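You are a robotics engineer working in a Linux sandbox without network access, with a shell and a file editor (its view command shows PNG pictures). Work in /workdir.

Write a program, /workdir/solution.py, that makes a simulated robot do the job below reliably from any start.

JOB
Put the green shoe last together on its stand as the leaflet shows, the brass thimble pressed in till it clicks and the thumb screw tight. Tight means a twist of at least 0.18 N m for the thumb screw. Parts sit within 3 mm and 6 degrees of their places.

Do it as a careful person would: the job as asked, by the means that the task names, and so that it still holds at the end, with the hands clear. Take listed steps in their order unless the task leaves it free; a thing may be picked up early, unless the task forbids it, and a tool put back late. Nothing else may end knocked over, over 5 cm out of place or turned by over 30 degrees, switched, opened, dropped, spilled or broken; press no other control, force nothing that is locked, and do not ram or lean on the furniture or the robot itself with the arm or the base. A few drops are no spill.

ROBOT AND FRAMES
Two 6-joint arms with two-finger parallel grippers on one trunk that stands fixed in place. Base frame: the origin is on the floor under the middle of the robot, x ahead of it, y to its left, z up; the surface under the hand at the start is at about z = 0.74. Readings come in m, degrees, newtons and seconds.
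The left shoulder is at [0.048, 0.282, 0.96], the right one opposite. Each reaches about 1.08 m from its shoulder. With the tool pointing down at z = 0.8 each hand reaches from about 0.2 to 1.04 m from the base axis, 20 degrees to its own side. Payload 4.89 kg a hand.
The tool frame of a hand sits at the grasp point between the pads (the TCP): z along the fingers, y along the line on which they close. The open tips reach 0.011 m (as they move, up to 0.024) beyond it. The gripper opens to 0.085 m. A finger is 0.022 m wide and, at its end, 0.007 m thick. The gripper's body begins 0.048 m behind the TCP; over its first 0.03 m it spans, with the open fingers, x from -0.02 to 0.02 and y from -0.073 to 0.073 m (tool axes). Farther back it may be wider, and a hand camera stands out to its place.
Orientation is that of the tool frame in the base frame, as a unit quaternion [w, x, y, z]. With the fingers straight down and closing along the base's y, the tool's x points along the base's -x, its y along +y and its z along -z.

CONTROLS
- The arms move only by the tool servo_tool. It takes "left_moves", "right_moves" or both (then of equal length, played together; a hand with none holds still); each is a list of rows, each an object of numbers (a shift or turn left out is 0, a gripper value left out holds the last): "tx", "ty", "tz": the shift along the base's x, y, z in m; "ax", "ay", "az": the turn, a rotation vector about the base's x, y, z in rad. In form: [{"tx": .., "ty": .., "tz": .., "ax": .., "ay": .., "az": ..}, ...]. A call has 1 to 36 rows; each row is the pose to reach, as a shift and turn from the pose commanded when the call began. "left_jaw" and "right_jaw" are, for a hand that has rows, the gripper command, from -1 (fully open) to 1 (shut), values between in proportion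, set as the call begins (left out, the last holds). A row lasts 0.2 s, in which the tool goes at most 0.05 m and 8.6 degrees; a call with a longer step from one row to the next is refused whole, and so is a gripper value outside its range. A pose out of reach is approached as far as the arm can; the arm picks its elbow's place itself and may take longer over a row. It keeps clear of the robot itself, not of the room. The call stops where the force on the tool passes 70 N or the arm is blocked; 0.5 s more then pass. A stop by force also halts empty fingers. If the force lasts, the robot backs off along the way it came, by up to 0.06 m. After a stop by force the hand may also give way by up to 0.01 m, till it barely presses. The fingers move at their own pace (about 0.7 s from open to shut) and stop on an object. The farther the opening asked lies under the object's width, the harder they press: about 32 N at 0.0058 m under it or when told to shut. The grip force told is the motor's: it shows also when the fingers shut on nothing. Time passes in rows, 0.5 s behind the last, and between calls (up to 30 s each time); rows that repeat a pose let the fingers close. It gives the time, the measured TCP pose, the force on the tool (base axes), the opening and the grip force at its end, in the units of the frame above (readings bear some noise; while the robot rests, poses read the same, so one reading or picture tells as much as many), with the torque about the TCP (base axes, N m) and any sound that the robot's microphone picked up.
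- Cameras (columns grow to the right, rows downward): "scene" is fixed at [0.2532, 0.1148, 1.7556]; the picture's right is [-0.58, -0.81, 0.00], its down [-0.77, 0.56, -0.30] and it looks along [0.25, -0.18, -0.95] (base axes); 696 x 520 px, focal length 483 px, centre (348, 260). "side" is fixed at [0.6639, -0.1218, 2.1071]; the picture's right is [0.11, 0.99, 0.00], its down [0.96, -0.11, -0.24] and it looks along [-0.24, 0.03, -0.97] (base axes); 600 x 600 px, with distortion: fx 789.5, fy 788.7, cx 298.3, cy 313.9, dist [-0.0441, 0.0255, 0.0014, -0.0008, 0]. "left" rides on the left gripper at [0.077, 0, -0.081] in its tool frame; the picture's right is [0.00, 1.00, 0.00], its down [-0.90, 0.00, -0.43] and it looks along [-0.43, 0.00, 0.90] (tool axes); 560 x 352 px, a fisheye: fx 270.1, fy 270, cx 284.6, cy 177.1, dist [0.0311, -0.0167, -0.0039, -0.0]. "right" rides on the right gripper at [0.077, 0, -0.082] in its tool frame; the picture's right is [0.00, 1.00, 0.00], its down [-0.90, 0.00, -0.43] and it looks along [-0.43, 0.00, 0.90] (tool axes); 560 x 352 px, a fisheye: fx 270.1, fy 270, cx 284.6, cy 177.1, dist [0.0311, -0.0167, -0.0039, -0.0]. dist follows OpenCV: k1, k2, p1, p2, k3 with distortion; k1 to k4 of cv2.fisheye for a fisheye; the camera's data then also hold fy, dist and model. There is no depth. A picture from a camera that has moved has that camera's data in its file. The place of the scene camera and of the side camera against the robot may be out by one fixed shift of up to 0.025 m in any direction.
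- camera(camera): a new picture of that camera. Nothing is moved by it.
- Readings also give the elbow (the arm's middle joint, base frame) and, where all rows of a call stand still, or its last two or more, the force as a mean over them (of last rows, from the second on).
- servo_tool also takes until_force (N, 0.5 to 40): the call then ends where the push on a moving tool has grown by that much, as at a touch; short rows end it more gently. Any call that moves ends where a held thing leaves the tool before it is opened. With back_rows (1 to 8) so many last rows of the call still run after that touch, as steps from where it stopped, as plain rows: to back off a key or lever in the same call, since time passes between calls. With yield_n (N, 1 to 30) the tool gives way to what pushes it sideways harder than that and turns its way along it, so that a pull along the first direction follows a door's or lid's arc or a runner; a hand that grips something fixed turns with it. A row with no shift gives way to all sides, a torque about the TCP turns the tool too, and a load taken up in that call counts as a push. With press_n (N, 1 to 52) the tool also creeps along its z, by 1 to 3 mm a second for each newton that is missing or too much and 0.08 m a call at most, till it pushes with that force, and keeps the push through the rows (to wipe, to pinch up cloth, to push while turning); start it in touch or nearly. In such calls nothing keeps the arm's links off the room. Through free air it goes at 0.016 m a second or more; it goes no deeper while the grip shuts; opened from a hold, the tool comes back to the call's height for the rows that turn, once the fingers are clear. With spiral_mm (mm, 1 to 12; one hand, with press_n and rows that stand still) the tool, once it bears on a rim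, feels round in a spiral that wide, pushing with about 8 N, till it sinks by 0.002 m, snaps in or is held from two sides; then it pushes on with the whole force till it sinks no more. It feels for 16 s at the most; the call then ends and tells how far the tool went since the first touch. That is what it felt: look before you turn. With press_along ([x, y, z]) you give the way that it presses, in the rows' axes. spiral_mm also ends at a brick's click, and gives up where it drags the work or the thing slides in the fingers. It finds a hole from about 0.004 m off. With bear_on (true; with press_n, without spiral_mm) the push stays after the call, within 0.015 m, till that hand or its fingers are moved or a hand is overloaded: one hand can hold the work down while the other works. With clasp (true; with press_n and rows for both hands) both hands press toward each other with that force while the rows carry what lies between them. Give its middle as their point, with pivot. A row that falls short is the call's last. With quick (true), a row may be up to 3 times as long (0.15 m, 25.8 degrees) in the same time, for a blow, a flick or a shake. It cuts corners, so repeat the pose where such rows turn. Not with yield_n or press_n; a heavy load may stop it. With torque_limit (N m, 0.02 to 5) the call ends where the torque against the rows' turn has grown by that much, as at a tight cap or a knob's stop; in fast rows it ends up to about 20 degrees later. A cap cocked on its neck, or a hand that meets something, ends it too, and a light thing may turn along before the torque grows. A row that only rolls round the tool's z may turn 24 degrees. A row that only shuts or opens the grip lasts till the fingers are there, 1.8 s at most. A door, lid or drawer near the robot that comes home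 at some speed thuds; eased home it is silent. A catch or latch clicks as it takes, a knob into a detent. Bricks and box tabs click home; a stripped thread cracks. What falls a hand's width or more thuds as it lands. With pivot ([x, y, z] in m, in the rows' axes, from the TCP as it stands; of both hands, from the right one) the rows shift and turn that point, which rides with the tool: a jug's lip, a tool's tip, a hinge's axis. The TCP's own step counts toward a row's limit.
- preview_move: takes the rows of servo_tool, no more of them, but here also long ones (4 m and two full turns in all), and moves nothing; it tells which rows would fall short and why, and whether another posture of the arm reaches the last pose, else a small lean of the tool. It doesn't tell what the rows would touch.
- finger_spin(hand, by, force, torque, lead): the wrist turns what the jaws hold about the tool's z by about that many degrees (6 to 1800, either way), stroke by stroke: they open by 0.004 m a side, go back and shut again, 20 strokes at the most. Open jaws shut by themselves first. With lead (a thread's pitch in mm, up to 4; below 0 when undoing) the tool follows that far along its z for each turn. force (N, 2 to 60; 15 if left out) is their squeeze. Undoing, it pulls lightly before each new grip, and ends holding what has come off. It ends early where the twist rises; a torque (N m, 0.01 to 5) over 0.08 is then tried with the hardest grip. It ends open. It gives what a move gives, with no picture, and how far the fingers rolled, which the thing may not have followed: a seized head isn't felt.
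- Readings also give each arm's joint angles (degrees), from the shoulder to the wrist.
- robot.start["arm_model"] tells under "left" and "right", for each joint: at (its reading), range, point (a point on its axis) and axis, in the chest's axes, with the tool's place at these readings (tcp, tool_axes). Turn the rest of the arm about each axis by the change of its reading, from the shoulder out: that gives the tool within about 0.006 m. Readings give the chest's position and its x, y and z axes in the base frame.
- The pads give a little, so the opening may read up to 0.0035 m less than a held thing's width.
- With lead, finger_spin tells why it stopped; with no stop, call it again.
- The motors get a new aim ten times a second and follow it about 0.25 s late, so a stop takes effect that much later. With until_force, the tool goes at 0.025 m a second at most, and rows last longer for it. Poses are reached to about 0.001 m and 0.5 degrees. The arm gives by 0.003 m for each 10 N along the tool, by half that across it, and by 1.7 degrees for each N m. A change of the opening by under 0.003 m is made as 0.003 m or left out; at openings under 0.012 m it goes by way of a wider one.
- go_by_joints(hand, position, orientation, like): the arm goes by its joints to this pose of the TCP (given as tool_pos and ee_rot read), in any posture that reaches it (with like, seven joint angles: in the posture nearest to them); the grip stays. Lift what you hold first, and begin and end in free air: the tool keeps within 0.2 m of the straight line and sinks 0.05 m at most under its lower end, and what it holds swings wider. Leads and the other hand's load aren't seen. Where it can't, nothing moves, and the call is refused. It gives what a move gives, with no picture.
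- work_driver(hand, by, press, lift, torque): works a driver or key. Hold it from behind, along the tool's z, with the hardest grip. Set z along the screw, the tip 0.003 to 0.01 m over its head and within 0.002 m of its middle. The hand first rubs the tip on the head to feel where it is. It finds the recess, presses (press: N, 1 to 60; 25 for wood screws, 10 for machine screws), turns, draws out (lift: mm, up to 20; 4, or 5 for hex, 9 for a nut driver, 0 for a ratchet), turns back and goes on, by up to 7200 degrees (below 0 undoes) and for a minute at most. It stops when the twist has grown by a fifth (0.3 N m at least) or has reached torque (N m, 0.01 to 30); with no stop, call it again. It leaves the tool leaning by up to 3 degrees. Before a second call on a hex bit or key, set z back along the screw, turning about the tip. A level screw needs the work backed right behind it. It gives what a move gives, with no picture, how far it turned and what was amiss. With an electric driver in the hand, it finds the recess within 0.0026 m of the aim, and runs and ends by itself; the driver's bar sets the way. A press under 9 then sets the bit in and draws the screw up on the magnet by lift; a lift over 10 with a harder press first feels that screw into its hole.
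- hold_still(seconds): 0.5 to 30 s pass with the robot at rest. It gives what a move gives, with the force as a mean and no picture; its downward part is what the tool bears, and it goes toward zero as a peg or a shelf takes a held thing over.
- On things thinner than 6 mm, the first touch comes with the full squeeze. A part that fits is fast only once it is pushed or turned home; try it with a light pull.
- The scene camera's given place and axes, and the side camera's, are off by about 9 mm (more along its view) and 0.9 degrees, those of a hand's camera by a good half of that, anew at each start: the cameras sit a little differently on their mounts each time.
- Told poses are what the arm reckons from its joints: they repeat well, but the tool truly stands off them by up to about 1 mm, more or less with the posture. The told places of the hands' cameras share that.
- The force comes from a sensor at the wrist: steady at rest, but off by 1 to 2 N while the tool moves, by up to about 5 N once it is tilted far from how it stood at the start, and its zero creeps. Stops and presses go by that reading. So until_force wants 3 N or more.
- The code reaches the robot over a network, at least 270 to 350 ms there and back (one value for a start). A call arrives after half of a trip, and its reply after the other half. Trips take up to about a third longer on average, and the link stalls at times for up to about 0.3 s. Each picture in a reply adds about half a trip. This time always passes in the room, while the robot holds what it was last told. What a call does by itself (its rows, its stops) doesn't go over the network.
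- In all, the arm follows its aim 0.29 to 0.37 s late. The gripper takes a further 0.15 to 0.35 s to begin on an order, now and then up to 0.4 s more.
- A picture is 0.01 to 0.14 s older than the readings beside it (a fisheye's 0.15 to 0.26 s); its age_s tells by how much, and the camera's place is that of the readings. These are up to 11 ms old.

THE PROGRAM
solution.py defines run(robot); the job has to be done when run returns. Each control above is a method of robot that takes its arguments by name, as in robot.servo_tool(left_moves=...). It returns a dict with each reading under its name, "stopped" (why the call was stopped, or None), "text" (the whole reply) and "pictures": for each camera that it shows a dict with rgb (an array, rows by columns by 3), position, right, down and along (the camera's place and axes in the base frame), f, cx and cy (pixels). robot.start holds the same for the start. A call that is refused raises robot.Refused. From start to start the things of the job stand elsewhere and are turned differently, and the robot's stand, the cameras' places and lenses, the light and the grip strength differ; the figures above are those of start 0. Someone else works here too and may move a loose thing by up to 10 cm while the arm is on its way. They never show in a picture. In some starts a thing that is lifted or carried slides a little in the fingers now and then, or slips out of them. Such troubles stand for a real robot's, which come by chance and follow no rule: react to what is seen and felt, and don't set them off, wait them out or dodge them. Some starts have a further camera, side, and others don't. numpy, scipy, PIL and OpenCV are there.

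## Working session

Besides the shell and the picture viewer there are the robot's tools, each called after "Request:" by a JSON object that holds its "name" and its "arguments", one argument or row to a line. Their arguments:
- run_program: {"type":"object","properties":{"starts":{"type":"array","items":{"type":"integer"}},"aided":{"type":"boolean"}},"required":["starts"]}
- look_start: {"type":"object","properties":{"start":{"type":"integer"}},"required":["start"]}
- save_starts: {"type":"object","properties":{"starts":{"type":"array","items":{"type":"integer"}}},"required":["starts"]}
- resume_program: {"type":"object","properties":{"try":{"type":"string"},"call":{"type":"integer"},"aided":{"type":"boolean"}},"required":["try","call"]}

Start 0 reads:
clock: 0.0
left_tool_pos: [0.6202, 0.2372, 0.9903]
left_ee_rot: [0.001, 0.003, 1.0, 0.0]
left_ft_force: [0.0, 0.0, 0.0]
left_moment: [0.0, 0.0, 0.0]
left_finger_gap: 0.085
left_gripper_force: 0.0
left_joint angles: [4.9, 14.6, 0.0, 96.2, 110.9, 90.0, 4.6]
left_elbow: [0.1661, 0.404, 1.371]
right_tool_pos: [0.7043, -0.396, 1.0033]
right_ee_rot: [0.0, 0.001, 1.0, 0.0]
right_ft_force: [0.0, 0.0, 0.0]
right_moment: [0.0, 0.0, 0.0]
right_finger_gap: 0.085
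right_gripper_force: 0.1
right_joint angles: [-9.9, 21.3, 0.0, 85.0, 106.3, 90.0, -9.8]
right_elbow: [0.2141, -0.4399, 1.3558]
chest position: [-0.0, -0.0002, 0.96]
chest axes: [[1.0, 0.0, 0.0], [0.0, 1.0, 0.0], [0.0, 0.0, 1.0]]
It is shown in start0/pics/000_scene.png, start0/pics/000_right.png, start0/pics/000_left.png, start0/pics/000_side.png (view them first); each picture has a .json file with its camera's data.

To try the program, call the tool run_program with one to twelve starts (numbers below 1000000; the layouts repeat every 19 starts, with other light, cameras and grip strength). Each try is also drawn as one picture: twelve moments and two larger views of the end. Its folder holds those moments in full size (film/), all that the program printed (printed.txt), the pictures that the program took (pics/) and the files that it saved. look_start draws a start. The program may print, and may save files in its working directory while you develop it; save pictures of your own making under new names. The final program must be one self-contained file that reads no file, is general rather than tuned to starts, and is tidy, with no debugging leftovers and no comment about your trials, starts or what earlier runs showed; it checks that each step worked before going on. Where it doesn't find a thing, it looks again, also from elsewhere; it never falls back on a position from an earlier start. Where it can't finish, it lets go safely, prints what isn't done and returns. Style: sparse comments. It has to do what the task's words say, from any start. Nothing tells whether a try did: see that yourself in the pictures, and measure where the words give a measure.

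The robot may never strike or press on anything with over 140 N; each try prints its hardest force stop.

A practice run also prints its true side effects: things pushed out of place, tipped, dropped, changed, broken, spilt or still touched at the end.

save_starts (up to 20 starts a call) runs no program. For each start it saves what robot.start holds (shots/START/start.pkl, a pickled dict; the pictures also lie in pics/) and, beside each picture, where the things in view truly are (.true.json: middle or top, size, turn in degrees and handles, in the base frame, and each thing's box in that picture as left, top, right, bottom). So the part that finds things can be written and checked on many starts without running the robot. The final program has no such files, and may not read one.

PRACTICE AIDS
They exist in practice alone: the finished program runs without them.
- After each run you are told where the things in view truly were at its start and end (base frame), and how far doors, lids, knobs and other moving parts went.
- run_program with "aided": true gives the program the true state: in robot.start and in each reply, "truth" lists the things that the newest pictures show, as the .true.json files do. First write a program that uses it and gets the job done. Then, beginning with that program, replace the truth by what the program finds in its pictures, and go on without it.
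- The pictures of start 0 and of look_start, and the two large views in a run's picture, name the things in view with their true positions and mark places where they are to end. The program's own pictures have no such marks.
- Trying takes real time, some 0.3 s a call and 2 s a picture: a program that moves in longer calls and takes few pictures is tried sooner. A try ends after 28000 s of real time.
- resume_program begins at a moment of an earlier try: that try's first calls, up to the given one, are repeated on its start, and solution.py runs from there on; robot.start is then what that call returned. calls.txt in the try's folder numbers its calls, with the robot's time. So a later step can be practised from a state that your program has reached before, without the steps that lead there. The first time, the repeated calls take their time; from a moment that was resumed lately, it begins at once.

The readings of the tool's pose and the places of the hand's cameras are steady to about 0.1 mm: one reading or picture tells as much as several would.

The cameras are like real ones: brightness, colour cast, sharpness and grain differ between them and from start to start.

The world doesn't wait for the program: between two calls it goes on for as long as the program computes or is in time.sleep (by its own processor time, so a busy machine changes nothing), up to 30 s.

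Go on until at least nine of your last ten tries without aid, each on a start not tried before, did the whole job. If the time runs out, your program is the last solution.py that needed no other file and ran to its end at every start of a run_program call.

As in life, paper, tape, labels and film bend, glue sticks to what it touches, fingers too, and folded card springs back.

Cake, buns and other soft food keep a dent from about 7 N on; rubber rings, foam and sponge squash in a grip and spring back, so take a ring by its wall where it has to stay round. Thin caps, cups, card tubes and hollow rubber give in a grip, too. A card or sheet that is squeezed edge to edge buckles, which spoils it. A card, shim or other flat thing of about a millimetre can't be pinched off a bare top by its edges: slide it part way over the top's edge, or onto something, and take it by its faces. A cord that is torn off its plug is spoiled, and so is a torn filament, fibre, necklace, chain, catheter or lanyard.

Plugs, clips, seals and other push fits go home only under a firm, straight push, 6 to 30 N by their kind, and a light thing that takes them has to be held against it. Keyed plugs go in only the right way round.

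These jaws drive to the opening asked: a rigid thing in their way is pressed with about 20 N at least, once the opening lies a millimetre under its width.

```bash
cd /workdir; ls -laR . | head -50; cat start0/pics/*.json
```

```text
.:
total 16
drwxr-xr-x  4 agent agent 4096 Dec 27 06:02 .
drwxr-xr-x 22 root  root  4096 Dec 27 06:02 ..
drwxr-xr-x  2 agent agent 4096 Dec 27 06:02 pics
drwxr-xr-x  3 agent agent 4096 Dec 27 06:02 start0

./pics:
total 8
drwxr-xr-x 2 agent agent 4096 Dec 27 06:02 .
drwxr-xr-x 4 agent agent 4096 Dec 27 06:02 ..

./start0:
total 12
drwxr-xr-x 3 agent agent 4096 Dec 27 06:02 .
drwxr-xr-x 4 agent agent 4096 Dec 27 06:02 ..
drwxr-xr-x 2 agent agent 4096 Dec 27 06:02 pics

./start0/pics:
total 1528
drwxr-xr-x 2 agent agent   4096 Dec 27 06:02 .
drwxr-xr-x 3 agent agent   4096 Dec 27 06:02 ..
-rw-r--r-- 1 agent agent    271 Jan  1  1970 000_left.json
-rw-r--r-- 1 agent agent 272094 Jan  1  1970 000_left.png
-rw-r--r-- 1 agent agent    271 Jan  1  1970 000_right.json
-rw-r--r-- 1 agent agent 255472 Jan  1  1970 000_right.png
-rw-r--r-- 1 agent agent    198 Jan  1  1970 000_scene.json
-rw-r--r-- 1 agent agent 458496 Jan  1  1970 000_scene.png
-rw-r--r-- 1 agent agent    276 Jan  1  1970 000_side.json
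-rw-r--r-- 1 agent agent 546615 Jan  1  1970 000_side.png
{"position": [0.5432, 0.2366, 1.0712], "right": [0.0064, 1.0, 0.0014], "down": [0.9025, -0.0064, 0.4307], "along": [0.4307, -0.0015, -0.9025], "f": 270.1, "cx": 284.6, "cy": 177.1, "fy": 270.0, "dist": [0.0311, -0.0167, -0.0039, -0.0], "model": "fisheye", "age_s": 0.237}{"position": [0.6271, -0.3966, 1.0857], "right": [0.0021, 1.0, 0.0018], "down": [0.9037, -0.0027, 0.4281], "along": [0.4282, 0.0007, -0.9037], "f": 270.1, "cx": 284.6, "cy": 177.1, "fy": 270.0, "dist": [0.0311, -0.0167, -0.0039, -0.0], "model": "fisheye", "age_s": 0.236}{"position": [0.2532, 0.1148, 1.7556], "right": [-0.5828, -0.8126, 0.0], "down": [-0.774, 0.5551, -0.3046], "along": [0.2475, -0.1775, -0.9525], "f": 483.4, "cx": 348.0, "cy": 260.0, "age_s": 0.096}{"position": [0.6639, -0.1218, 2.1071], "right": [0.1087, 0.9941, 0.0], "down": [0.9648, -0.1055, -0.2407], "along": [-0.2393, 0.0262, -0.9706], "f": 789.5, "cx": 298.3, "cy": 313.9, "fy": 788.7, "dist": [-0.0441, 0.0255, 0.0014, -0.0008, 0], "model": "radial", "age_s": 0.11}
```

View /workdir/start0/pics/000_scene.png

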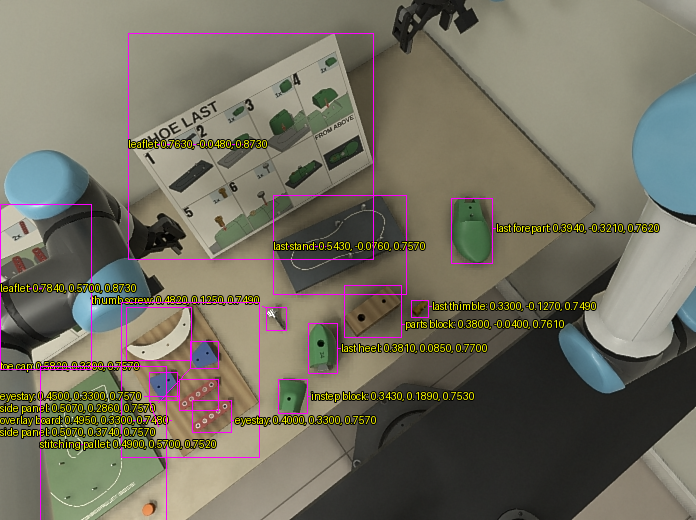

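View /workdir/start0/pics/000_right.png

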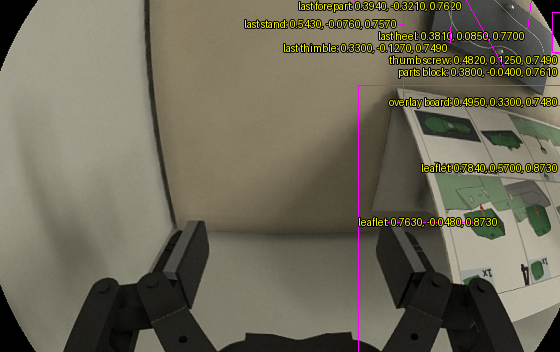

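View /workdir/start0/pics/000_left.png

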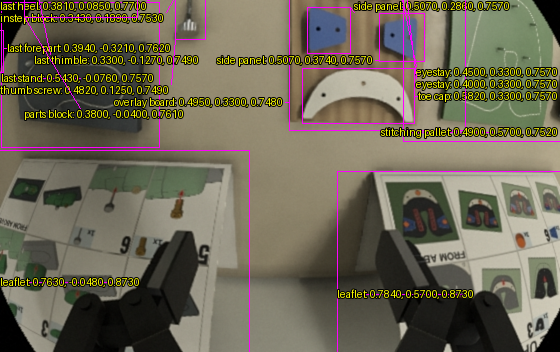

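View /workdir/start0/pics/000_side.png

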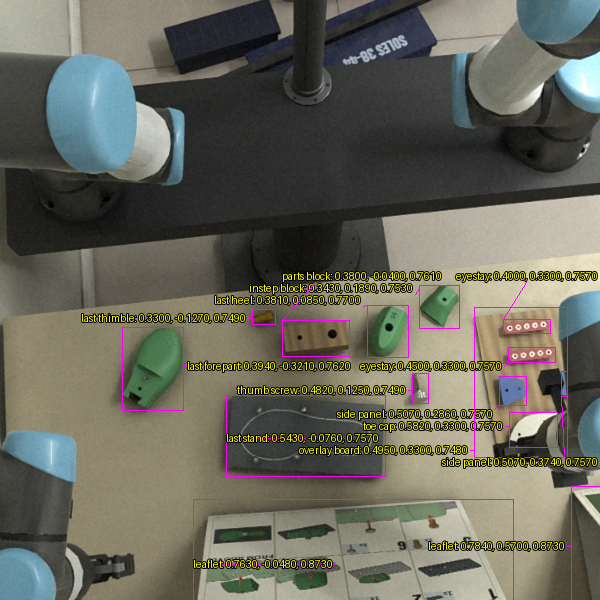

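Request:
{"name": "save_starts", "arguments": {
  "starts": [0,1,2,3,4,5,6,7,8,9,10,11,12,13,14,15,16,17,18]
}}

```text
shots/0: start.pkl, pics/000_scene.true.json, pics/000_right.true.json, pics/000_left.true.json, pics/000_side.true.json
shots/1: start.pkl, pics/000_scene.true.json, pics/000_right.true.json, pics/000_left.true.json, pics/000_side.true.json
shots/2: start.pkl, pics/000_scene.true.json, pics/000_right.true.json, pics/000_left.true.json, pics/000_side.true.json
shots/3: start.pkl, pics/000_scene.true.json, pics/000_right.true.json, pics/000_left.true.json, pics/000_side.true.json
shots/4: start.pkl, pics/000_scene.true.json, pics/000_right.true.json, pics/000_left.true.json, pics/000_side.true.json
shots/5: start.pkl, pics/000_scene.true.json, pics/000_right.true.json, pics/000_left.true.json, pics/000_side.true.json
shots/6: start.pkl, pics/000_scene.true.json, pics/000_right.true.json, pics/000_left.true.json, pics/000_side.true.json
shots/7: start.pkl, pics/000_scene.true.json, pics/000_right.true.json, pics/000_left.true.json, pics/000_side.true.json
shots/8: start.pkl, pics/000_scene.true.json, pics/000_right.true.json, pics/000_left.true.json, pics/000_side.true.json
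shots/9: start.pkl, pics/000_scene.true.json, pics/000_right.true.json, pics/000_left.true.json, pics/000_side.true.json
shots/10: start.pkl, pics/000_scene.true.json, pics/000_right.true.json, pics/000_left.true.json, pics/000_side.true.json
shots/11: start.pkl, pics/000_scene.true.json, pics/000_right.true.json, pics/000_left.true.json, pics/000_side.true.json
shots/12: start.pkl, pics/000_scene.true.json, pics/000_right.true.json, pics/000_left.true.json, pics/000_side.true.json
shots/13: start.pkl, pics/000_scene.true.json, pics/000_right.true.json, pics/000_left.true.json, pics/000_side.true.json
shots/14: start.pkl, pics/000_scene.true.json, pics/000_right.true.json, pics/000_left.true.json, pics/000_side.true.json
shots/15: start.pkl, pics/000_scene.true.json, pics/000_right.true.json, pics/000_left.true.json, pics/000_side.true.json
shots/16: start.pkl, pics/000_scene.true.json, pics/000_right.true.json, pics/000_left.true.json, pics/000_side.true.json
shots/17: start.pkl, pics/000_scene.true.json, pics/000_right.true.json, pics/000_left.true.json, pics/000_side.true.json
shots/18: start.pkl, pics/000_scene.true.json, pics/000_right.true.json, pics/000_left.true.json, pics/000_side.true.json
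```

```bash
cd /workdir; ls -R shots | head -40; nproc; free -g; python3 -c "import cv2, numpy, scipy, sys; print(cv2.__version__, numpy.__version__, scipy.__version__, sys.version)"; pip list 2>/dev/null
```

```text
shots:
0
1
10
11
12
13
14
15
16
17
18
2
3
4
5
6
7
8
9

shots/0:
pics
start.pkl

shots/0/pics:
000_left.json
000_left.png
000_left.true.json
000_right.json
000_right.png
000_right.true.json
000_scene.json
000_scene.png
000_scene.true.json
000_side.json
000_side.png
000_side.true.json

shots/1:
2
               total        used        free      shared  buff/cache   available
Mem:               3           0           3           0           0           3
Swap:              0           0           0
4.12.0 2.3.5 1.16.1 3.13.15 (main, Aug  5 2026, 12:25:43) [GCC 15.3.0]
```

```bash
cd /workdir; cat shots/0/pics/000_scene.true.json; echo; python3 -c "
import pickle
d=pickle.load(open('shots/0/start.pkl','rb'))
for k,v in d.items():
    if k=='pictures':
        for c,p in v.items(): print(c,{a:(b if a!='rgb' else b.shape) for a,b in p.items()})
    else: print(k,v)
"
```

```text
{"time_s": 0.0, "things": [{"name": "last stand", "centre": [0.543, -0.076, 0.757], "size": [0.12, 0.26, 0.034], "yaw": 170.0, "tilt": 0, "foot_top_z": [0.74, 0.774], "box": [273, 195, 406, 294]}, {"name": "last forepart", "centre": [0.394, -0.321, 0.762], "size": [0.083, 0.14, 0.043], "yaw": 54.0, "tilt": 0, "foot_top_z": [0.74, 0.783], "box": [451, 198, 492, 263]}, {"name": "last heel", "centre": [0.381, 0.085, 0.77], "size": [0.058, 0.09, 0.06], "yaw": 62.0, "tilt": 0, "foot_top_z": [0.74, 0.8], "box": [308, 323, 337, 373]}, {"name": "instep block", "centre": [0.343, 0.189, 0.753], "size": [0.056, 0.057, 0.027], "yaw": -136.0, "tilt": 0, "foot_top_z": [0.74, 0.767], "box": [278, 379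, 307, 413]}, {"name": "last thimble", "centre": [0.33, -0.127, 0.749], "size": [0.021, 0.02, 0.035], "yaw": -171.0, "tilt": 82, "foot_top_z": [0.737, 0.761], "box": [411, 300, 428, 317]}, {"name": "thumb screw", "centre": [0.482, 0.125, 0.749], "size": [0.026, 0.026, 0.05], "yaw": -180.0, "tilt": 75, "foot_top_z": [0.73, 0.768], "box": [266, 307, 286, 330]}, {"name": "toe cap", "centre": [0.582, 0.33, 0.757], "size": [0.142, 0.059, 0.002], "yaw": -90.0, "tilt": 0, "foot_top_z": [0.756, 0.758], "box": [126, 307, 191, 360]}, {"name": "side panel", "centre": [0.507, 0.286, 0.757], "size": [0.042, 0.051, 0.002], "yaw": -90.0, "tilt": 0, "foot_top_z": [0.756, 0.758], "box": [190, 341, 218, 368]}, {"name": "overlay board", "centre": [0.495, 0.33, 0.748], "size": [0.17, 0.25, 0.016], "yaw": -90.0, "tilt": 0, "foot_top_z": [0.74, 0.756], "box": [121, 302, 259, 457]}, {"name": "side panel", "centre": [0.507, 0.374, 0.757], "size": [0.042, 0.051, 0.002], "yaw": 90.0, "tilt": 0, "foot_top_z": [0.756, 0.758], "box": [149, 372, 177, 400]}, {"name": "eyestay", "centre": [0.45, 0.33, 0.757], "size": [0.018, 0.082, 0.002], "yaw": 0.0, "tilt": 0, "foot_top_z": [0.756, 0.758], "box": [179, 379, 218, 410]}, {"name": "eyestay", "centre": [0.4, 0.33, 0.757], "size": [0.018, 0.082, 0.002], "yaw": 0.0, "tilt": 0, "foot_top_z": [0.756, 0.758], "box": [192, 400, 231, 432]}, {"name": "leaflet", "centre": [0.763, -0.048, 0.873], "size": [0.42, 0.193, 0.265], "yaw": -93.0, "tilt": 0, "foot_top_z": [0.74, 1.005], "box": [128, 33, 373, 259]}, {"name": "leaflet", "centre": [0.784, 0.57, 0.873], "size": [0.42, 0.193, 0.265], "yaw": -90.0, "tilt": 0, "foot_top_z": [0.74, 1.005], "box": [0, 204, 91, 369]}, {"name": "stitching pallet", "centre": [0.49, 0.57, 0.752], "size": [0.236, 0.236, 0.024], "yaw":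 -90.0, "tilt": 0, "foot_top_z": [0.74, 0.764], "box": [40, 366, 166, 520]}, {"name": "parts block", "centre": [0.38, -0.04, 0.761], "size": [0.11, 0.044, 0.042], "yaw": -90.0, "tilt": 0, "foot_top_z": [0.74, 0.782], "box": [344, 285, 401, 337]}]}
stopped None
text clock: 0.0
left_tool_pos: [0.6202, 0.2372, 0.9903]
left_ee_rot: [0.001, 0.003, 1.0, 0.0]
left_ft_force: [0.0, 0.0, 0.0]
left_moment: [0.0, 0.0, 0.0]
left_finger_gap: 0.085
left_gripper_force: 0.0
left_joint angles: [4.9, 14.6, 0.0, 96.2, 110.9, 90.0, 4.6]
left_elbow: [0.1661, 0.404, 1.371]
right_tool_pos: [0.7043, -0.396, 1.0033]
right_ee_rot: [0.0, 0.001, 1.0, 0.0]
right_ft_force: [0.0, 0.0, 0.0]
right_moment: [0.0, 0.0, 0.0]
right_finger_gap: 0.085
right_gripper_force: 0.1
right_joint angles: [-9.9, 21.3, 0.0, 85.0, 106.3, 90.0, -9.8]
right_elbow: [0.2141, -0.4399, 1.3558]
chest position: [-0.0, -0.0002, 0.96]
chest axes: [[1.0, 0.0, 0.0], [0.0, 1.0, 0.0], [0.0, 0.0, 1.0]]
clock 0.0
left_tool_pos [0.6202, 0.2372, 0.9903]
left_ee_rot [0.001, 0.003, 1.0, 0.0]
left_ft_force [0.0, 0.0, 0.0]
left_moment [0.0, 0.0, 0.0]
left_finger_gap 0.085
left_gripper_force 0.0
left_joint angles [4.9, 14.6, 0.0, 96.2, 110.9, 90.0, 4.6]
left_elbow [0.1661, 0.404, 1.371]
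right_tool_pos [0.7043, -0.396, 1.0033]
right_ee_rot [0.0, 0.001, 1.0, 0.0]
right_ft_force [0.0, 0.0, 0.0]
right_moment [0.0, 0.0, 0.0]
right_finger_gap 0.085
right_gripper_force 0.1
right_joint angles [-9.9, 21.3, 0.0, 85.0, 106.3, 90.0, -9.8]
right_elbow [0.2141, -0.4399, 1.3558]
chest position [-0.0, -0.0002, 0.96]
chest axes [[1.0, 0.0, 0.0], [0.0, 1.0, 0.0], [0.0, 0.0, 1.0]]
scene {'position': array([0.2532, 0.1148, 1.7556]), 'right': array([-0.5828, -0.8126,  0.    ]), 'down': array([-0.774 ,  0.5551, -0.3046]), 'along': array([ 0.2475, -0.1775, -0.9525]), 'f': 483.4, 'cx': 348.0, 'cy': 260.0, 'age_s': 0.096, 'rgb': (520, 696, 3)}
right {'position': array([ 0.6271, -0.3966,  1.0857]), 'right': array([0.0021, 1.    , 0.0018]), 'down': array([ 0.9037, -0.0027,  0.4281]), 'along': array([ 4.282e-01,  7.000e-04, -9.037e-01]), 'f': 270.1, 'cx': 284.6, 'cy': 177.1, 'fy': 270.0, 'dist': array([ 0.0311, -0.0167, -0.0039, -0.    ]), 'model': 'fisheye', 'age_s': 0.236, 'rgb': (352, 560, 3)}
left {'position': array([0.5432, 0.2366, 1.0712]), 'right': array([0.0064, 1.    , 0.0014]), 'down': array([ 0.9025, -0.0064,  0.4307]), 'along': array([ 0.4307, -0.0015, -0.9025]), 'f': 270.1, 'cx': 284.6, 'cy': 177.1, 'fy': 270.0, 'dist': array([ 0.0311, -0.0167, -0.0039, -0.    ]), 'model': 'fisheye', 'age_s': 0.237, 'rgb': (352, 560, 3)}
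side {'position': array([ 0.6639, -0.1218,  2.1071]), 'right': array([0.1087, 0.9941, 0.    ]), 'down': array([ 0.9648, -0.1055, -0.2407]), 'along': array([-0.2393,  0.0262, -0.9706]), 'f': 789.5, 'cx': 298.3, 'cy': 313.9, 'fy': 788.7, 'dist': array([-0.0441,  0.0255,  0.0014, -0.0008,  0.    ]), 'model': 'radial', 'age_s': 0.11, 'rgb': (600, 600, 3)}
arm_model {'left': {'at': [4.94, 14.58, 0.0, 96.22, 110.91, 90.01, 4.6], 'range': [[-170.0, 170.0], [-95.0, 112.0], [0.0, 0.0], [2.0, 164.0], [-66.0, 273.0], [-170.0, 170.0], [-175.0, 175.0]], 'point': [[0.06, 0.42, 0.0], [0.0481, 0.2825, 0.0], [0.0481, 0.2825, 0.0], [0.166, 0.4038, 0.4113], [0.5311, 0.3723, 0.2721], [0.5201, 0.2457, 0.2721], [0.62, 0.2371, 0.1723]], 'axis': [[0.0, 0.0, -1.0], [0.0861, 0.9963, 0.0], [0.0, 0.0, 0.0], [0.0861, 0.9963, 0.0], [-0.0861, -0.9963, 0.0], [0.9963, -0.0861, 0.0019], [-0.0019, 0.0, 1.0]], 'slides': [False, False, False, False, False, False, False], 'tcp': [0.6202, 0.2371, 0.0303], 'tool_axes': [[-1.0, 0.0058, -0.0019], [0.0058, 1.0, 0.0], [0.0019, 0.0, -1.0]]}, 'right': {'at': [-9.87, 21.34, 0.0, 85.03, 106.32, 89.99, -9.78], 'range': [[-170.0, 170.0], [-95.0, 112.0], [0.0, 0.0], [2.0, 164.0], [-66.0, 273.0], [-170.0, 170.0], [-175.0, 175.0]], 'point': [[0.06, -0.42, 0.0], [0.0836, -0.284, 0.0], [0.0836, -0.284, 0.0], [0.2136, -0.4396, 0.3958], [0.5842, -0.5041, 0.2853], [0.6059, -0.3789, 0.2853], [0.7044, -0.396, 0.1853]], 'axis': [[0.0, 0.0, 1.0], [0.1713, 0.9852, 0.0], [0.0, 0.0, 0.0], [0.1713, 0.9852, 0.0], [-0.1713, -0.9852, 0.0], [-0.9852, 0.1713, 0.0009], [-0.0008, 0.0004, -1.0]], 'slides': [False, False, False, False, False, False, False], 'tcp': [0.7042, -0.396, 0.0432], 'tool_axes': [[-1.0, 0.0014, 0.0008], [0.0014, 1.0, 0.0004], [-0.0008, 0.0004, -1.0]]}}
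```

View /workdir/shots/0/pics/000_scene.png

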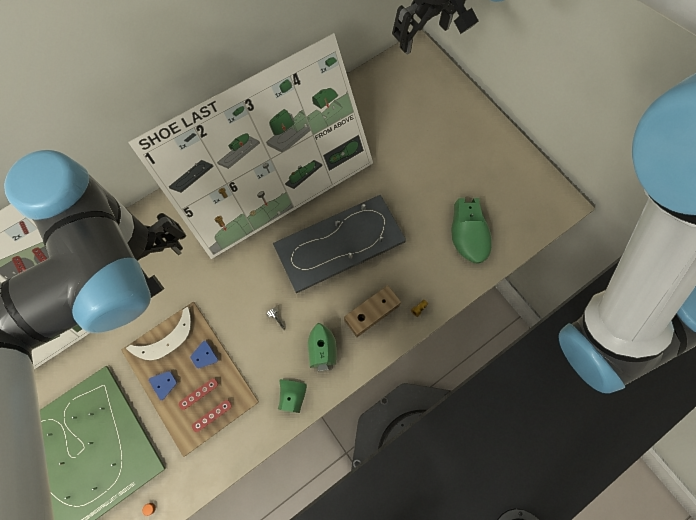

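```bash
cd /workdir; python3 -c "
import json,pickle,glob
for s in range(19):
    d=pickle.load(open(f'shots/{s}/start.pkl','rb'))
    T={}
    for f in glob.glob(f'shots/{s}/pics/*.true.json'):
        for t in json.load(open(f))['things']:
            T[(t['name'],tuple(t['centre']))]=t
    print('== start',s,list(d['pictures']),d['left_tool_pos'],d['right_tool_pos'],d['chest position'], d['pictures']['scene']['position'])
    for k,t in T.items():
        if t['name'] in('toe cap','side panel','eyestay'): continue
        print('   ',t['name'].ljust(18),t['centre'],t['size'],t['yaw'],t['tilt'],t['foot_top_z'], {k:v for k,v in t.items() if k not in ('name','centre','size','yaw','tilt','foot_top_z','box')} or '')
"
```

```text
== start 0 ['scene', 'right', 'left', 'side'] [0.6202, 0.2372, 0.9903] [0.7043, -0.396, 1.0033] [-0.0, -0.0002, 0.96] [0.2532 0.1148 1.7556]
    last stand         [0.543, -0.076, 0.757] [0.12, 0.26, 0.034] 170.0 0 [0.74, 0.774] 
    last forepart      [0.394, -0.321, 0.762] [0.083, 0.14, 0.043] 54.0 0 [0.74, 0.783] 
    last heel          [0.381, 0.085, 0.77] [0.058, 0.09, 0.06] 62.0 0 [0.74, 0.8] 
    instep block       [0.343, 0.189, 0.753] [0.056, 0.057, 0.027] -136.0 0 [0.74, 0.767] 
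    last thimble       [0.33, -0.127, 0.749] [0.021, 0.02, 0.035] -171.0 82 [0.737, 0.761] 
    thumb screw        [0.482, 0.125, 0.749] [0.026, 0.026, 0.05] -180.0 75 [0.73, 0.768] 
    overlay board      [0.495, 0.33, 0.748] [0.17, 0.25, 0.016] -90.0 0 [0.74, 0.756] 
    leaflet            [0.763, -0.048, 0.873] [0.42, 0.193, 0.265] -93.0 0 [0.74, 1.005] 
    leaflet            [0.784, 0.57, 0.873] [0.42, 0.193, 0.265] -90.0 0 [0.74, 1.005] 
    stitching pallet   [0.49, 0.57, 0.752] [0.236, 0.236, 0.024] -90.0 0 [0.74, 0.764] 
    parts block        [0.38, -0.04, 0.761] [0.11, 0.044, 0.042] -90.0 0 [0.74, 0.782] 
== start 1 ['scene', 'right', 'left', 'side'] [0.6629, 0.2603, 0.9981] [0.5941, -0.2474, 0.9924] [-0.0001, 0.0002, 0.9599] [0.5225 0.4909 1.573 ]
    last stand         [0.475, -0.09, 0.757] [0.12, 0.26, 0.034] -180.0 0 [0.74, 0.774] 
    last forepart      [0.386, -0.363, 0.762] [0.083, 0.14, 0.043] 38.0 0 [0.74, 0.783] 
    last heel          [0.291, 0.109, 0.77] [0.058, 0.09, 0.06] 10.0 0 [0.74, 0.8] 
    instep block       [0.5, 0.122, 0.753] [0.056, 0.057, 0.027] -55.0 0 [0.74, 0.767] 
    last thimble       [0.383, 0.07, 0.749] [0.021, 0.02, 0.035] -151.0 82 [0.737, 0.761] 
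    thumb screw        [0.26, -0.055, 0.749] [0.026, 0.026, 0.05] 148.0 76 [0.727, 0.77] 
    leaflet            [0.663, -0.12, 0.873] [0.42, 0.193, 0.265] -91.0 0 [0.74, 1.005] 
    leaflet            [0.734, 0.52, 0.873] [0.42, 0.193, 0.265] -90.0 0 [0.74, 1.005] 
    overlay board      [0.445, 0.28, 0.748] [0.17, 0.25, 0.016] -90.0 0 [0.74, 0.756] 
    parts block        [0.33, -0.09, 0.761] [0.11, 0.044, 0.042] -90.0 0 [0.74, 0.782] 
    stitching pallet   [0.44, 0.52, 0.752] [0.236, 0.236, 0.024] -90.0 0 [0.74, 0.764] 
== start 2 ['scene', 'right', 'left', 'side'] [0.6477, 0.2466, 1.0049] [0.5273, -0.1897, 1.0256] [-0.0001, -0.0001, 0.96] [0.051  0.6631 1.3263]
    last stand         [0.469, -0.046, 0.757] [0.12, 0.26, 0.034] -177.0 0 [0.74, 0.774] 
    last forepart      [0.403, -0.276, 0.762] [0.083, 0.14, 0.043] -101.0 0 [0.74, 0.783] 
    last heel          [0.31, 0.095, 0.77] [0.058, 0.09, 0.06] -112.0 0 [0.74, 0.8] 
    instep block       [0.486, 0.153, 0.753] [0.056, 0.057, 0.027] -18.0 0 [0.74, 0.767] 
    last thimble       [0.239, -0.019, 0.749] [0.021, 0.02, 0.035] 157.0 82 [0.737, 0.761] 
    thumb screw        [0.294, -0.182, 0.749] [0.026, 0.026, 0.05] -98.0 75 [0.726, 0.772] 
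    leaflet            [0.734, -0.04, 0.873] [0.42, 0.193, 0.265] -90.0 0 [0.74, 1.005] 
    overlay board      [0.445, 0.33, 0.748] [0.17, 0.25, 0.016] -90.0 0 [0.74, 0.756] 
    parts block        [0.33, -0.04, 0.761] [0.11, 0.044, 0.042] -90.0 0 [0.74, 0.782] 
    leaflet            [0.734, 0.57, 0.873] [0.42, 0.193, 0.265] -90.0 0 [0.74, 1.005] 
== start 3 ['scene', 'right', 'left', 'side'] [0.6058, 0.1795, 1.0661] [0.5628, -0.4162, 1.0594] [-0.0, 0.0001, 0.96] [0.0653 0.7969 1.5511]
    last stand         [0.565, -0.12, 0.757] [0.12, 0.26, 0.034] -179.0 0 [0.74, 0.774] 
    last forepart      [0.632, -0.389, 0.762] [0.083, 0.14, 0.043] 65.0 0 [0.74, 0.783] 
    last heel          [0.436, -0.008, 0.77] [0.058, 0.09, 0.06] -32.0 0 [0.74, 0.8] 
    instep block       [0.666, 0.087, 0.753] [0.056, 0.057, 0.027] -115.0 0 [0.74, 0.767] 
    last thimble       [0.475, -0.084, 0.749] [0.021, 0.02, 0.035] -17.0 82 [0.737, 0.761] 
    thumb screw        [0.677, 0.006, 0.749] [0.026, 0.026, 0.05] -18.0 76 [0.727, 0.77] 
    overlay board      [0.545, 0.23, 0.748] [0.17, 0.25, 0.016] -90.0 0 [0.74, 0.756] 
    parts block        [0.43, -0.14, 0.761] [0.11, 0.044, 0.042] -90.0 0 [0.74, 0.782] 
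    stitching pallet   [0.54, 0.47, 0.752] [0.236, 0.236, 0.024] -90.0 0 [0.74, 0.764] 
    leaflet            [0.834, 0.47, 0.873] [0.42, 0.193, 0.265] -90.0 0 [0.74, 1.005] 
    leaflet            [0.834, -0.14, 0.873] [0.42, 0.193, 0.265] -90.0 0 [0.74, 1.005] 
== start 4 ['scene', 'right', 'left', 'side'] [0.5496, 0.2751, 1.0548] [0.6475, -0.2314, 1.0222] [0.0, -0.0001, 0.9599] [-0.2119  1.4292  2.1915]
    last stand         [0.501, -0.04, 0.757] [0.12, 0.26, 0.034] 179.0 0 [0.74, 0.774] 
    last forepart      [0.467, -0.363, 0.762] [0.083, 0.14, 0.043] 99.0 0 [0.74, 0.783] 
    last heel          [0.382, 0.1, 0.77] [0.058, 0.09, 0.06] -13.0 0 [0.74, 0.8] 
    instep block       [0.598, 0.178, 0.753] [0.056, 0.057, 0.027] 163.0 0 [0.74, 0.767] 
    last thimble       [0.629, 0.022, 0.749] [0.021, 0.02, 0.035] -22.0 82 [0.737, 0.761] 
    thumb screw        [0.294, 0.115, 0.749] [0.026, 0.026, 0.05] -146.0 76 [0.727, 0.77] 
    leaflet            [0.784, -0.04, 0.873] [0.42, 0.193, 0.265] -90.0 0 [0.74, 1.005] 
    overlay board      [0.495, 0.33, 0.748] [0.17, 0.25, 0.016] -90.0 0 [0.74, 0.756] 
    parts block        [0.38, -0.04, 0.761] [0.11, 0.044, 0.042] -90.0 0 [0.74, 0.782] 
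    stitching pallet   [0.49, 0.57, 0.752] [0.236, 0.236, 0.024] -90.0 0 [0.74, 0.764] 
    leaflet            [0.784, 0.57, 0.873] [0.42, 0.193, 0.265] -90.0 0 [0.74, 1.005] 
== start 5 ['scene', 'right', 'left', 'side'] [0.5191, 0.2123, 0.9849] [0.5408, -0.1487, 1.0783] [-0.0001, -0.0, 0.96] [0.019  0.4962 1.3029]
    last stand         [0.563, -0.067, 0.757] [0.12, 0.26, 0.034] -166.0 0 [0.74, 0.774] 
    last forepart      [0.508, -0.307, 0.762] [0.083, 0.14, 0.043] 33.0 0 [0.74, 0.783] 
    last heel          [0.37, 0.127, 0.77] [0.058, 0.09, 0.06] -147.0 0 [0.74, 0.8] 
    instep block       [0.366, -0.143, 0.753] [0.056, 0.057, 0.027] 171.0 0 [0.74, 0.767] 
    last thimble       [0.476, 0.113, 0.749] [0.021, 0.02, 0.035] -112.0 82 [0.737, 0.761] 
    thumb screw        [0.32, 0.014, 0.749] [0.026, 0.026, 0.05] -167.0 75 [0.725, 0.772] 
    overlay board      [0.495, 0.33, 0.748] [0.17, 0.25, 0.016] -90.0 0 [0.74, 0.756] 
    leaflet            [0.774, -0.042, 0.873] [0.42, 0.193, 0.265] -89.0 0 [0.74, 1.005] 
    parts block        [0.38, -0.04, 0.761] [0.11, 0.044, 0.042] -90.0 0 [0.74, 0.782] 
    clamp button       [0.33, 0.51, 0.746] [0.02, 0.02, 0.013] -90.0 0 [0.74, 0.753] 
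    stitching pallet   [0.49, 0.57, 0.752] [0.236, 0.236, 0.024] -90.0 0 [0.74, 0.764] 
== start 6 ['scene', 'right', 'left', 'side'] [0.5794, 0.2627, 1.0384] [0.6809, -0.349, 0.9856] [0.0001, 0.0, 0.96] [0.2101 0.4089 1.5545]
    last stand         [0.542, -0.031, 0.757] [0.12, 0.26, 0.034] 15.0 0 [0.74, 0.774] 
    last forepart      [0.42, -0.299, 0.762] [0.083, 0.14, 0.043] -89.0 0 [0.74, 0.783] 
    last heel          [0.393, 0.17, 0.77] [0.058, 0.09, 0.06] -104.0 0 [0.74, 0.8] 
    instep block       [0.694, 0.193, 0.753] [0.056, 0.057, 0.027] 26.0 0 [0.74, 0.767] 
    last thimble       [0.394, -0.165, 0.749] [0.021, 0.02, 0.035] 178.0 82 [0.737, 0.761] 
    thumb screw        [0.391, -0.198, 0.749] [0.026, 0.026, 0.05] 101.0 75 [0.726, 0.771] 
    leaflet            [0.76, -0.145, 0.873] [0.42, 0.193, 0.265] -94.0 0 [0.74, 1.005] 
    overlay board      [0.495, 0.33, 0.748] [0.17, 0.25, 0.016] -90.0 0 [0.74, 0.756] 
    leaflet            [0.784, 0.57, 0.873] [0.42, 0.193, 0.265] -90.0 0 [0.74, 1.005] 
    stitching pallet   [0.49, 0.57, 0.752] [0.236, 0.236, 0.024] -90.0 0 [0.74, 0.764] 
== start 7 ['scene', 'right', 'left', 'side'] [0.613, 0.3222, 0.9849] [0.6556, -0.23, 1.0624] [-0.0002, -0.0001, 0.9599] [0.0588 0.0638 1.7191]
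    last stand         [0.505, -0.006, 0.757] [0.12, 0.26, 0.034] -170.0 0 [0.74, 0.774] 
    last forepart      [0.472, -0.299, 0.762] [0.083, 0.14, 0.043] 131.0 0 [0.74, 0.783] 
    last heel          [0.299, 0.167, 0.77] [0.058, 0.09, 0.06] 152.0 0 [0.74, 0.8] 
    instep block       [0.515, 0.191, 0.753] [0.056, 0.057, 0.027] 73.0 0 [0.74, 0.767] 
    last thimble       [0.328, 0.017, 0.749] [0.021, 0.02, 0.035] 2.0 82 [0.737, 0.761] 
    thumb screw        [0.274, -0.196, 0.749] [0.026, 0.026, 0.05] 166.0 75 [0.729, 0.769] 
    overlay board      [0.445, 0.33, 0.748] [0.17, 0.25, 0.016] -90.0 0 [0.74, 0.756] 
    leaflet            [0.734, 0.57, 0.873] [0.42, 0.193, 0.265] -90.0 0 [0.74, 1.005] 
    leaflet            [0.713, -0.015, 0.873] [0.42, 0.193, 0.265] -86.0 0 [0.74, 1.005] 
    stitching pallet   [0.44, 0.57, 0.752] [0.236, 0.236, 0.024] -90.0 0 [0.74, 0.764] 
== start 8 ['scene', 'right', 'left', 'side'] [0.5492, 0.1106, 0.9837] [0.5915, -0.2835, 1.0882] [0.0, -0.0002, 0.96] [0.3021 0.5291 1.3554]
    last stand         [0.542, -0.053, 0.757] [0.12, 0.26, 0.034] 179.0 0 [0.74, 0.774] 
    last forepart      [0.457, -0.374, 0.762] [0.083, 0.14, 0.043] -93.0 0 [0.74, 0.783] 
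    last heel          [0.415, 0.102, 0.77] [0.058, 0.09, 0.06] 157.0 0 [0.74, 0.8] 
    instep block       [0.542, 0.17, 0.753] [0.056, 0.057, 0.027] 116.0 0 [0.74, 0.767] 
    last thimble       [0.513, -0.243, 0.749] [0.021, 0.02, 0.035] -14.0 82 [0.737, 0.761] 
    thumb screw        [0.436, -0.021, 0.749] [0.026, 0.026, 0.05] -43.0 75 [0.73, 0.768] 
    parts block        [0.38, -0.04, 0.761] [0.11, 0.044, 0.042] -90.0 0 [0.74, 0.782] 
    overlay board      [0.495, 0.33, 0.748] [0.17, 0.25, 0.016] -90.0 0 [0.74, 0.756] 
    leaflet            [0.753, -0.128, 0.873] [0.42, 0.193, 0.265] -94.0 0 [0.74, 1.005] 
== start 9 ['scene', 'right', 'left', 'side'] [0.6508, 0.1791, 1.0241] [0.5548, -0.3086, 0.9926] [0.0001, 0.0001, 0.9599] [0.4094 0.3873 1.5689]
    last stand         [0.566, -0.155, 0.757] [0.12, 0.26, 0.034] 173.0 0 [0.74, 0.774] 
    last forepart      [0.442, -0.432, 0.762] [0.083, 0.14, 0.043] 133.0 0 [0.74, 0.783] 
    last heel          [0.371, 0.068, 0.77] [0.058, 0.09, 0.06] -58.0 0 [0.74, 0.8] 
    instep block       [0.528, 0.072, 0.753] [0.056, 0.057, 0.027] -174.0 0 [0.74, 0.767] 
    last thimble       [0.411, -0.048, 0.749] [0.021, 0.02, 0.035] -143.0 82 [0.737, 0.761] 
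    thumb screw        [0.305, -0.026, 0.749] [0.026, 0.026, 0.05] 178.0 76 [0.727, 0.77] 
    overlay board      [0.495, 0.23, 0.748] [0.17, 0.25, 0.016] -90.0 0 [0.74, 0.756] 
    parts block        [0.38, -0.14, 0.761] [0.11, 0.044, 0.042] -90.0 0 [0.74, 0.782] 
    leaflet            [0.778, -0.11, 0.873] [0.42, 0.193, 0.265] -88.0 0 [0.74, 1.005] 
    leaflet            [0.784, 0.47, 0.873] [0.42, 0.193, 0.265] -90.0 0 [0.74, 1.005] 
    stitching pallet   [0.49, 0.47, 0.752] [0.236, 0.236, 0.024] -90.0 0 [0.74, 0.764] 
== start 10 ['scene', 'right', 'left', 'side'] [0.6433, 0.3512, 1.0402] [0.5373, -0.1606, 1.0798] [-0.0, -0.0001, 0.9601] [0.4511 0.5232 1.6178]
    last stand         [0.483, -0.05, 0.757] [0.12, 0.26, 0.034] 159.0 0 [0.74, 0.774] 
    last forepart      [0.34, -0.291, 0.762] [0.083, 0.14, 0.043] 55.0 0 [0.74, 0.783] 
    last heel          [0.352, 0.142, 0.77] [0.058, 0.09, 0.06] -93.0 0 [0.74, 0.8] 
    instep block       [0.484, 0.183, 0.753] [0.056, 0.057, 0.027] 85.0 0 [0.74, 0.767] 
    last thimble       [0.379, 0.252, 0.752] [0.021, 0.02, 0.035] 27.0 95 [0.74, 0.763] 
    thumb screw        [0.249, 0.057, 0.749] [0.026, 0.026, 0.05] 176.0 75 [0.726, 0.772] 
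    leaflet            [0.734, 0.57, 0.873] [0.42, 0.193, 0.265] -90.0 0 [0.74, 1.005] 
    leaflet            [0.702, 0.08, 0.873] [0.42, 0.193, 0.265] -90.0 0 [0.74, 1.005] 
    overlay board      [0.433, 0.344, 0.748] [0.17, 0.25, 0.016] -87.0 0 [0.74, 0.756] 
    parts block        [0.33, -0.04, 0.761] [0.11, 0.044, 0.042] -90.0 0 [0.74, 0.782] 
    stitching pallet   [0.44, 0.57, 0.752] [0.236, 0.236, 0.024] -90.0 0 [0.74, 0.764] 
== start 11 ['scene', 'right', 'left', 'side'] [0.7177, 0.3373, 0.9958] [0.723, -0.3261, 1.0078] [-0.0002, -0.0001, 0.9601] [0.4763 0.5156 1.6591]
    last stand         [0.475, -0.09, 0.757] [0.12, 0.26, 0.034] -180.0 0 [0.74, 0.774] 
    last forepart      [0.447, -0.348, 0.762] [0.083, 0.14, 0.043] -56.0 0 [0.74, 0.783] 
    last heel          [0.341, 0.093, 0.77] [0.058, 0.09, 0.06] -74.0 0 [0.74, 0.8] 
    instep block       [0.494, 0.104, 0.753] [0.056, 0.057, 0.027] 56.0 0 [0.74, 0.767] 
    last thimble       [0.297, 0.012, 0.749] [0.021, 0.02, 0.035] -117.0 82 [0.737, 0.761] 
    thumb screw        [0.279, -0.176, 0.749] [0.026, 0.026, 0.05] 102.0 75 [0.726, 0.772] 
    leaflet            [0.733, 0.52, 0.873] [0.42, 0.193, 0.265] -90.0 0 [0.74, 1.005] 
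    leaflet            [0.719, -0.093, 0.873] [0.42, 0.193, 0.265] -91.0 0 [0.74, 1.005] 
    overlay board      [0.445, 0.28, 0.748] [0.17, 0.25, 0.016] -90.0 0 [0.74, 0.756] 
    stitching pallet   [0.44, 0.52, 0.752] [0.236, 0.236, 0.024] -90.0 0 [0.74, 0.764] 
== start 12 ['scene', 'right', 'left', 'side'] [0.5856, 0.1919, 1.0107] [0.6238, -0.3551, 1.0837] [-0.0, -0.0, 0.96] [ 0.1933 -0.0813  1.7403]
    last stand         [0.502, -0.113, 0.757] [0.12, 0.26, 0.034] -172.0 0 [0.74, 0.774] 
    last forepart      [0.378, -0.429, 0.762] [0.083, 0.14, 0.043] -25.0 0 [0.74, 0.783] 
    last heel          [0.352, 0.015, 0.77] [0.058, 0.09, 0.06] -84.0 0 [0.74, 0.8] 
    instep block       [0.501, 0.086, 0.753] [0.056, 0.057, 0.027] 101.0 0 [0.74, 0.767] 
    last thimble       [0.409, 0.109, 0.749] [0.021, 0.02, 0.035] -37.0 82 [0.734, 0.764] 
    thumb screw        [0.53, -0.323, 0.749] [0.026, 0.026, 0.05] -5.0 75 [0.727, 0.771] 
    overlay board      [0.495, 0.23, 0.748] [0.17, 0.25, 0.016] -90.0 0 [0.74, 0.756] 
    leaflet            [0.721, -0.189, 0.873] [0.42, 0.193, 0.265] -91.0 0 [0.74, 1.005] 
    leaflet            [0.784, 0.47, 0.873] [0.42, 0.193, 0.265] -90.0 0 [0.74, 1.005] 
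    stitching pallet   [0.49, 0.47, 0.752] [0.236, 0.236, 0.024] -90.0 0 [0.74, 0.764] 
    clamp button       [0.33, 0.41, 0.746] [0.02, 0.02, 0.013] -90.0 0 [0.74, 0.753] 
== start 13 ['scene', 'right', 'left', 'side'] [0.6934, 0.2482, 1.0172] [0.5576, -0.3322, 1.0233] [-0.0002, 0.0, 0.96] [0.5777 0.4517 1.5837]
    last stand         [0.552, -0.09, 0.757] [0.12, 0.26, 0.034] 6.0 0 [0.74, 0.774] 
    last forepart      [0.403, -0.371, 0.762] [0.083, 0.14, 0.043] 175.0 0 [0.74, 0.783] 
    last heel          [0.353, 0.114, 0.77] [0.058, 0.09, 0.06] -135.0 0 [0.74, 0.8] 
    instep block       [0.502, 0.113, 0.753] [0.056, 0.057, 0.027] -154.0 0 [0.74, 0.767] 
    last thimble       [0.424, -0.144, 0.749] [0.021, 0.02, 0.035] -32.0 82 [0.737, 0.761] 
    thumb screw        [0.43, 0.019, 0.749] [0.026, 0.026, 0.05] 55.0 75 [0.73, 0.768] 
    leaflet            [0.761, -0.019, 0.873] [0.42, 0.193, 0.265] -91.0 0 [0.74, 1.005] 
    overlay board      [0.495, 0.33, 0.748] [0.17, 0.25, 0.016] -90.0 0 [0.74, 0.756] 
    leaflet            [0.784, 0.57, 0.873] [0.42, 0.193, 0.265] -90.0 0 [0.74, 1.005] 
    parts block        [0.38, -0.04, 0.761] [0.11, 0.044, 0.042] -90.0 0 [0.74, 0.782] 
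== start 14 ['scene', 'right', 'left', 'side'] [0.6539, 0.1508, 1.0029] [0.539, -0.2711, 1.0037] [0.0, -0.0, 0.96] [0.2622 0.3676 1.5813]
    last stand         [0.527, -0.061, 0.757] [0.12, 0.26, 0.034] 169.0 0 [0.74, 0.774] 
    last forepart      [0.462, -0.32, 0.762] [0.083, 0.14, 0.043] -156.0 0 [0.74, 0.783] 
    last heel          [0.371, 0.119, 0.77] [0.058, 0.09, 0.06] -69.0 0 [0.74, 0.8] 
    instep block       [0.515, 0.133, 0.753] [0.056, 0.057, 0.027] 114.0 0 [0.74, 0.767] 
    last thimble       [0.321, -0.191, 0.749] [0.021, 0.02, 0.035] 175.0 82 [0.737, 0.761] 
    thumb screw        [0.637, 0.148, 0.749] [0.026, 0.026, 0.05] 53.0 75 [0.725, 0.772] 
    leaflet            [0.736, -0.14, 0.873] [0.42, 0.193, 0.265] -92.0 0 [0.74, 1.005] 
    overlay board      [0.495, 0.33, 0.748] [0.17, 0.25, 0.016] -90.0 0 [0.74, 0.756] 
    parts block        [0.38, -0.04, 0.761] [0.11, 0.044, 0.042] -90.0 0 [0.74, 0.782] 
== start 15 ['scene', 'right', 'left', 'side'] [0.6253, 0.161, 1.0381] [0.594, -0.3515, 1.0226] [-0.0002, 0.0001, 0.96] [0.2111 1.0607 1.8965]
    last stand         [0.531, -0.056, 0.757] [0.12, 0.26, 0.034] 9.0 0 [0.74, 0.774] 
    last forepart      [0.435, -0.296, 0.762] [0.083, 0.14, 0.043] 140.0 0 [0.74, 0.783] 
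    last heel          [0.421, 0.164, 0.77] [0.058, 0.09, 0.06] -96.0 0 [0.74, 0.8] 
    instep block       [0.52, 0.171, 0.753] [0.056, 0.057, 0.027] 168.0 0 [0.74, 0.767] 
    last thimble       [0.4, -0.152, 0.749] [0.021, 0.02, 0.035] -45.0 82 [0.737, 0.761] 
    thumb screw        [0.35, 0.094, 0.749] [0.026, 0.026, 0.05] -114.0 75 [0.725, 0.773] 
    leaflet            [0.747, -0.075, 0.873] [0.42, 0.193, 0.265] -84.0 0 [0.74, 1.005] 
    overlay board      [0.495, 0.33, 0.748] [0.17, 0.25, 0.016] -90.0 0 [0.74, 0.756] 
    parts block        [0.38, -0.04, 0.761] [0.11, 0.044, 0.042] -90.0 0 [0.74, 0.782] 
== start 16 ['scene', 'right', 'left', 'side'] [0.6519, 0.1799, 1.0312] [0.6024, -0.2941, 1.0534] [-0.0, 0.0002, 0.96] [0.2406 0.8145 1.6589]
    last stand         [0.45, -0.103, 0.757] [0.12, 0.26, 0.034] -176.0 0 [0.74, 0.774] 
    last forepart      [0.465, -0.474, 0.762] [0.083, 0.14, 0.043] -138.0 0 [0.74, 0.783] 
    last heel          [0.306, -0.01, 0.77] [0.058, 0.09, 0.06] -62.0 0 [0.74, 0.8] 
    instep block       [0.578, 0.009, 0.753] [0.056, 0.057, 0.027] 61.0 0 [0.74, 0.767] 
    last thimble       [0.412, 0.064, 0.749] [0.021, 0.02, 0.035] 117.0 82 [0.737, 0.761] 
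    thumb screw        [0.557, -0.155, 0.749] [0.026, 0.026, 0.05] -168.0 75 [0.726, 0.772] 
    leaflet            [0.734, -0.19, 0.873] [0.42, 0.193, 0.265] -90.0 0 [0.74, 1.005] 
    leaflet            [0.734, 0.42, 0.873] [0.42, 0.193, 0.265] -90.0 0 [0.74, 1.005] 
    overlay board      [0.445, 0.18, 0.748] [0.17, 0.25, 0.016] -90.0 0 [0.74, 0.756] 
    parts block        [0.33, -0.19, 0.761] [0.11, 0.044, 0.042] -90.0 0 [0.74, 0.782] 
    stitching pallet   [0.44, 0.42, 0.752] [0.236, 0.236, 0.024] -90.0 0 [0.74, 0.764] 
== start 17 ['scene', 'right', 'left', 'side'] [0.6565, 0.1051, 0.9951] [0.6041, -0.4652, 1.0455] [0.0001, -0.0, 0.9601] [0.1569 0.7816 1.5704]
    last stand         [0.525, -0.09, 0.757] [0.12, 0.26, 0.034] -180.0 0 [0.74, 0.774] 
    last forepart      [0.447, -0.338, 0.762] [0.083, 0.14, 0.043] -65.0 0 [0.74, 0.783] 
    last heel          [0.361, 0.044, 0.77] [0.058, 0.09, 0.06] -67.0 0 [0.74, 0.8] 
    instep block       [0.561, 0.096, 0.753] [0.056, 0.057, 0.027] -93.0 0 [0.74, 0.767] 
    last thimble       [0.302, -0.177, 0.749] [0.021, 0.02, 0.035] 84.0 82 [0.737, 0.761] 
    thumb screw        [0.64, -0.008, 0.749] [0.026, 0.026, 0.05] 3.0 75 [0.728, 0.769] 
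    leaflet            [0.784, -0.09, 0.873] [0.42, 0.193, 0.265] -90.0 0 [0.74, 1.005] 
    overlay board      [0.495, 0.28, 0.748] [0.17, 0.25, 0.016] -90.0 0 [0.74, 0.756] 
    parts block        [0.38, -0.09, 0.761] [0.11, 0.044, 0.042] -90.0 0 [0.74, 0.782] 
== start 18 ['scene', 'right', 'left', 'side'] [0.6675, 0.219, 1.0405] [0.6268, -0.2982, 1.0146] [-0.0001, 0.0, 0.96] [0.2939 0.8002 1.7028]
    last stand         [0.562, -0.129, 0.757] [0.12, 0.26, 0.034] 171.0 0 [0.74, 0.774] 
    last forepart      [0.379, -0.335, 0.762] [0.083, 0.14, 0.043] -118.0 0 [0.74, 0.783] 
    last heel          [0.372, 0.025, 0.77] [0.058, 0.09, 0.06] 65.0 0 [0.74, 0.8] 
    instep block       [0.485, 0.063, 0.753] [0.056, 0.057, 0.027] -60.0 0 [0.74, 0.767] 
    last thimble       [0.504, 0.134, 0.749] [0.021, 0.02, 0.035] 82.0 82 [0.737, 0.761] 
    thumb screw        [0.559, -0.493, 0.749] [0.026, 0.026, 0.05] -72.0 76 [0.727, 0.77] 
    leaflet            [0.775, -0.13, 0.873] [0.42, 0.193, 0.265] -91.0 0 [0.74, 1.005] 
    overlay board      [0.495, 0.23, 0.748] [0.17, 0.25, 0.016] -90.0 0 [0.74, 0.756] 
    leaflet            [0.784, 0.47, 0.873] [0.42, 0.193, 0.265] -90.0 0 [0.74, 1.005] 
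    parts block        [0.38, -0.14, 0.761] [0.11, 0.044, 0.042] -90.0 0 [0.74, 0.782] 
    stitching pallet   [0.49, 0.47, 0.752] [0.236, 0.236, 0.024] -90.0 0 [0.74, 0.764] 
```

```bash
cd /workdir; mkdir -p view; python3 -c "
import cv2,numpy as np
for j,rng in enumerate([range(1,7),range(7,13),range(13,19)]):
    ims=[cv2.imread(f'shots/{s}/pics/000_scene.png') for s in rng]
    print([i.shape for i in ims])
    ims=[cv2.resize(i,(696,520)) for i in ims]
    for i,s in zip(ims,rng): cv2.putText(i,str(s),(10,30),0,1,(0,0,255),2)
    cv2.imwrite(f'view/sc{j}.png',np.vstack([np.hstack(ims[:3]),np.hstack(ims[3:])]))
"
```

```text
[(520, 696, 3), (520, 696, 3), (520, 696, 3), (520, 696, 3), (520, 696, 3), (520, 696, 3)]
[(520, 696, 3), (520, 696, 3), (520, 696, 3), (520, 696, 3), (520, 696, 3), (520, 696, 3)]
[(520, 696, 3), (520, 696, 3), (520, 696, 3), (520, 696, 3), (520, 696, 3), (520, 696, 3)]
```

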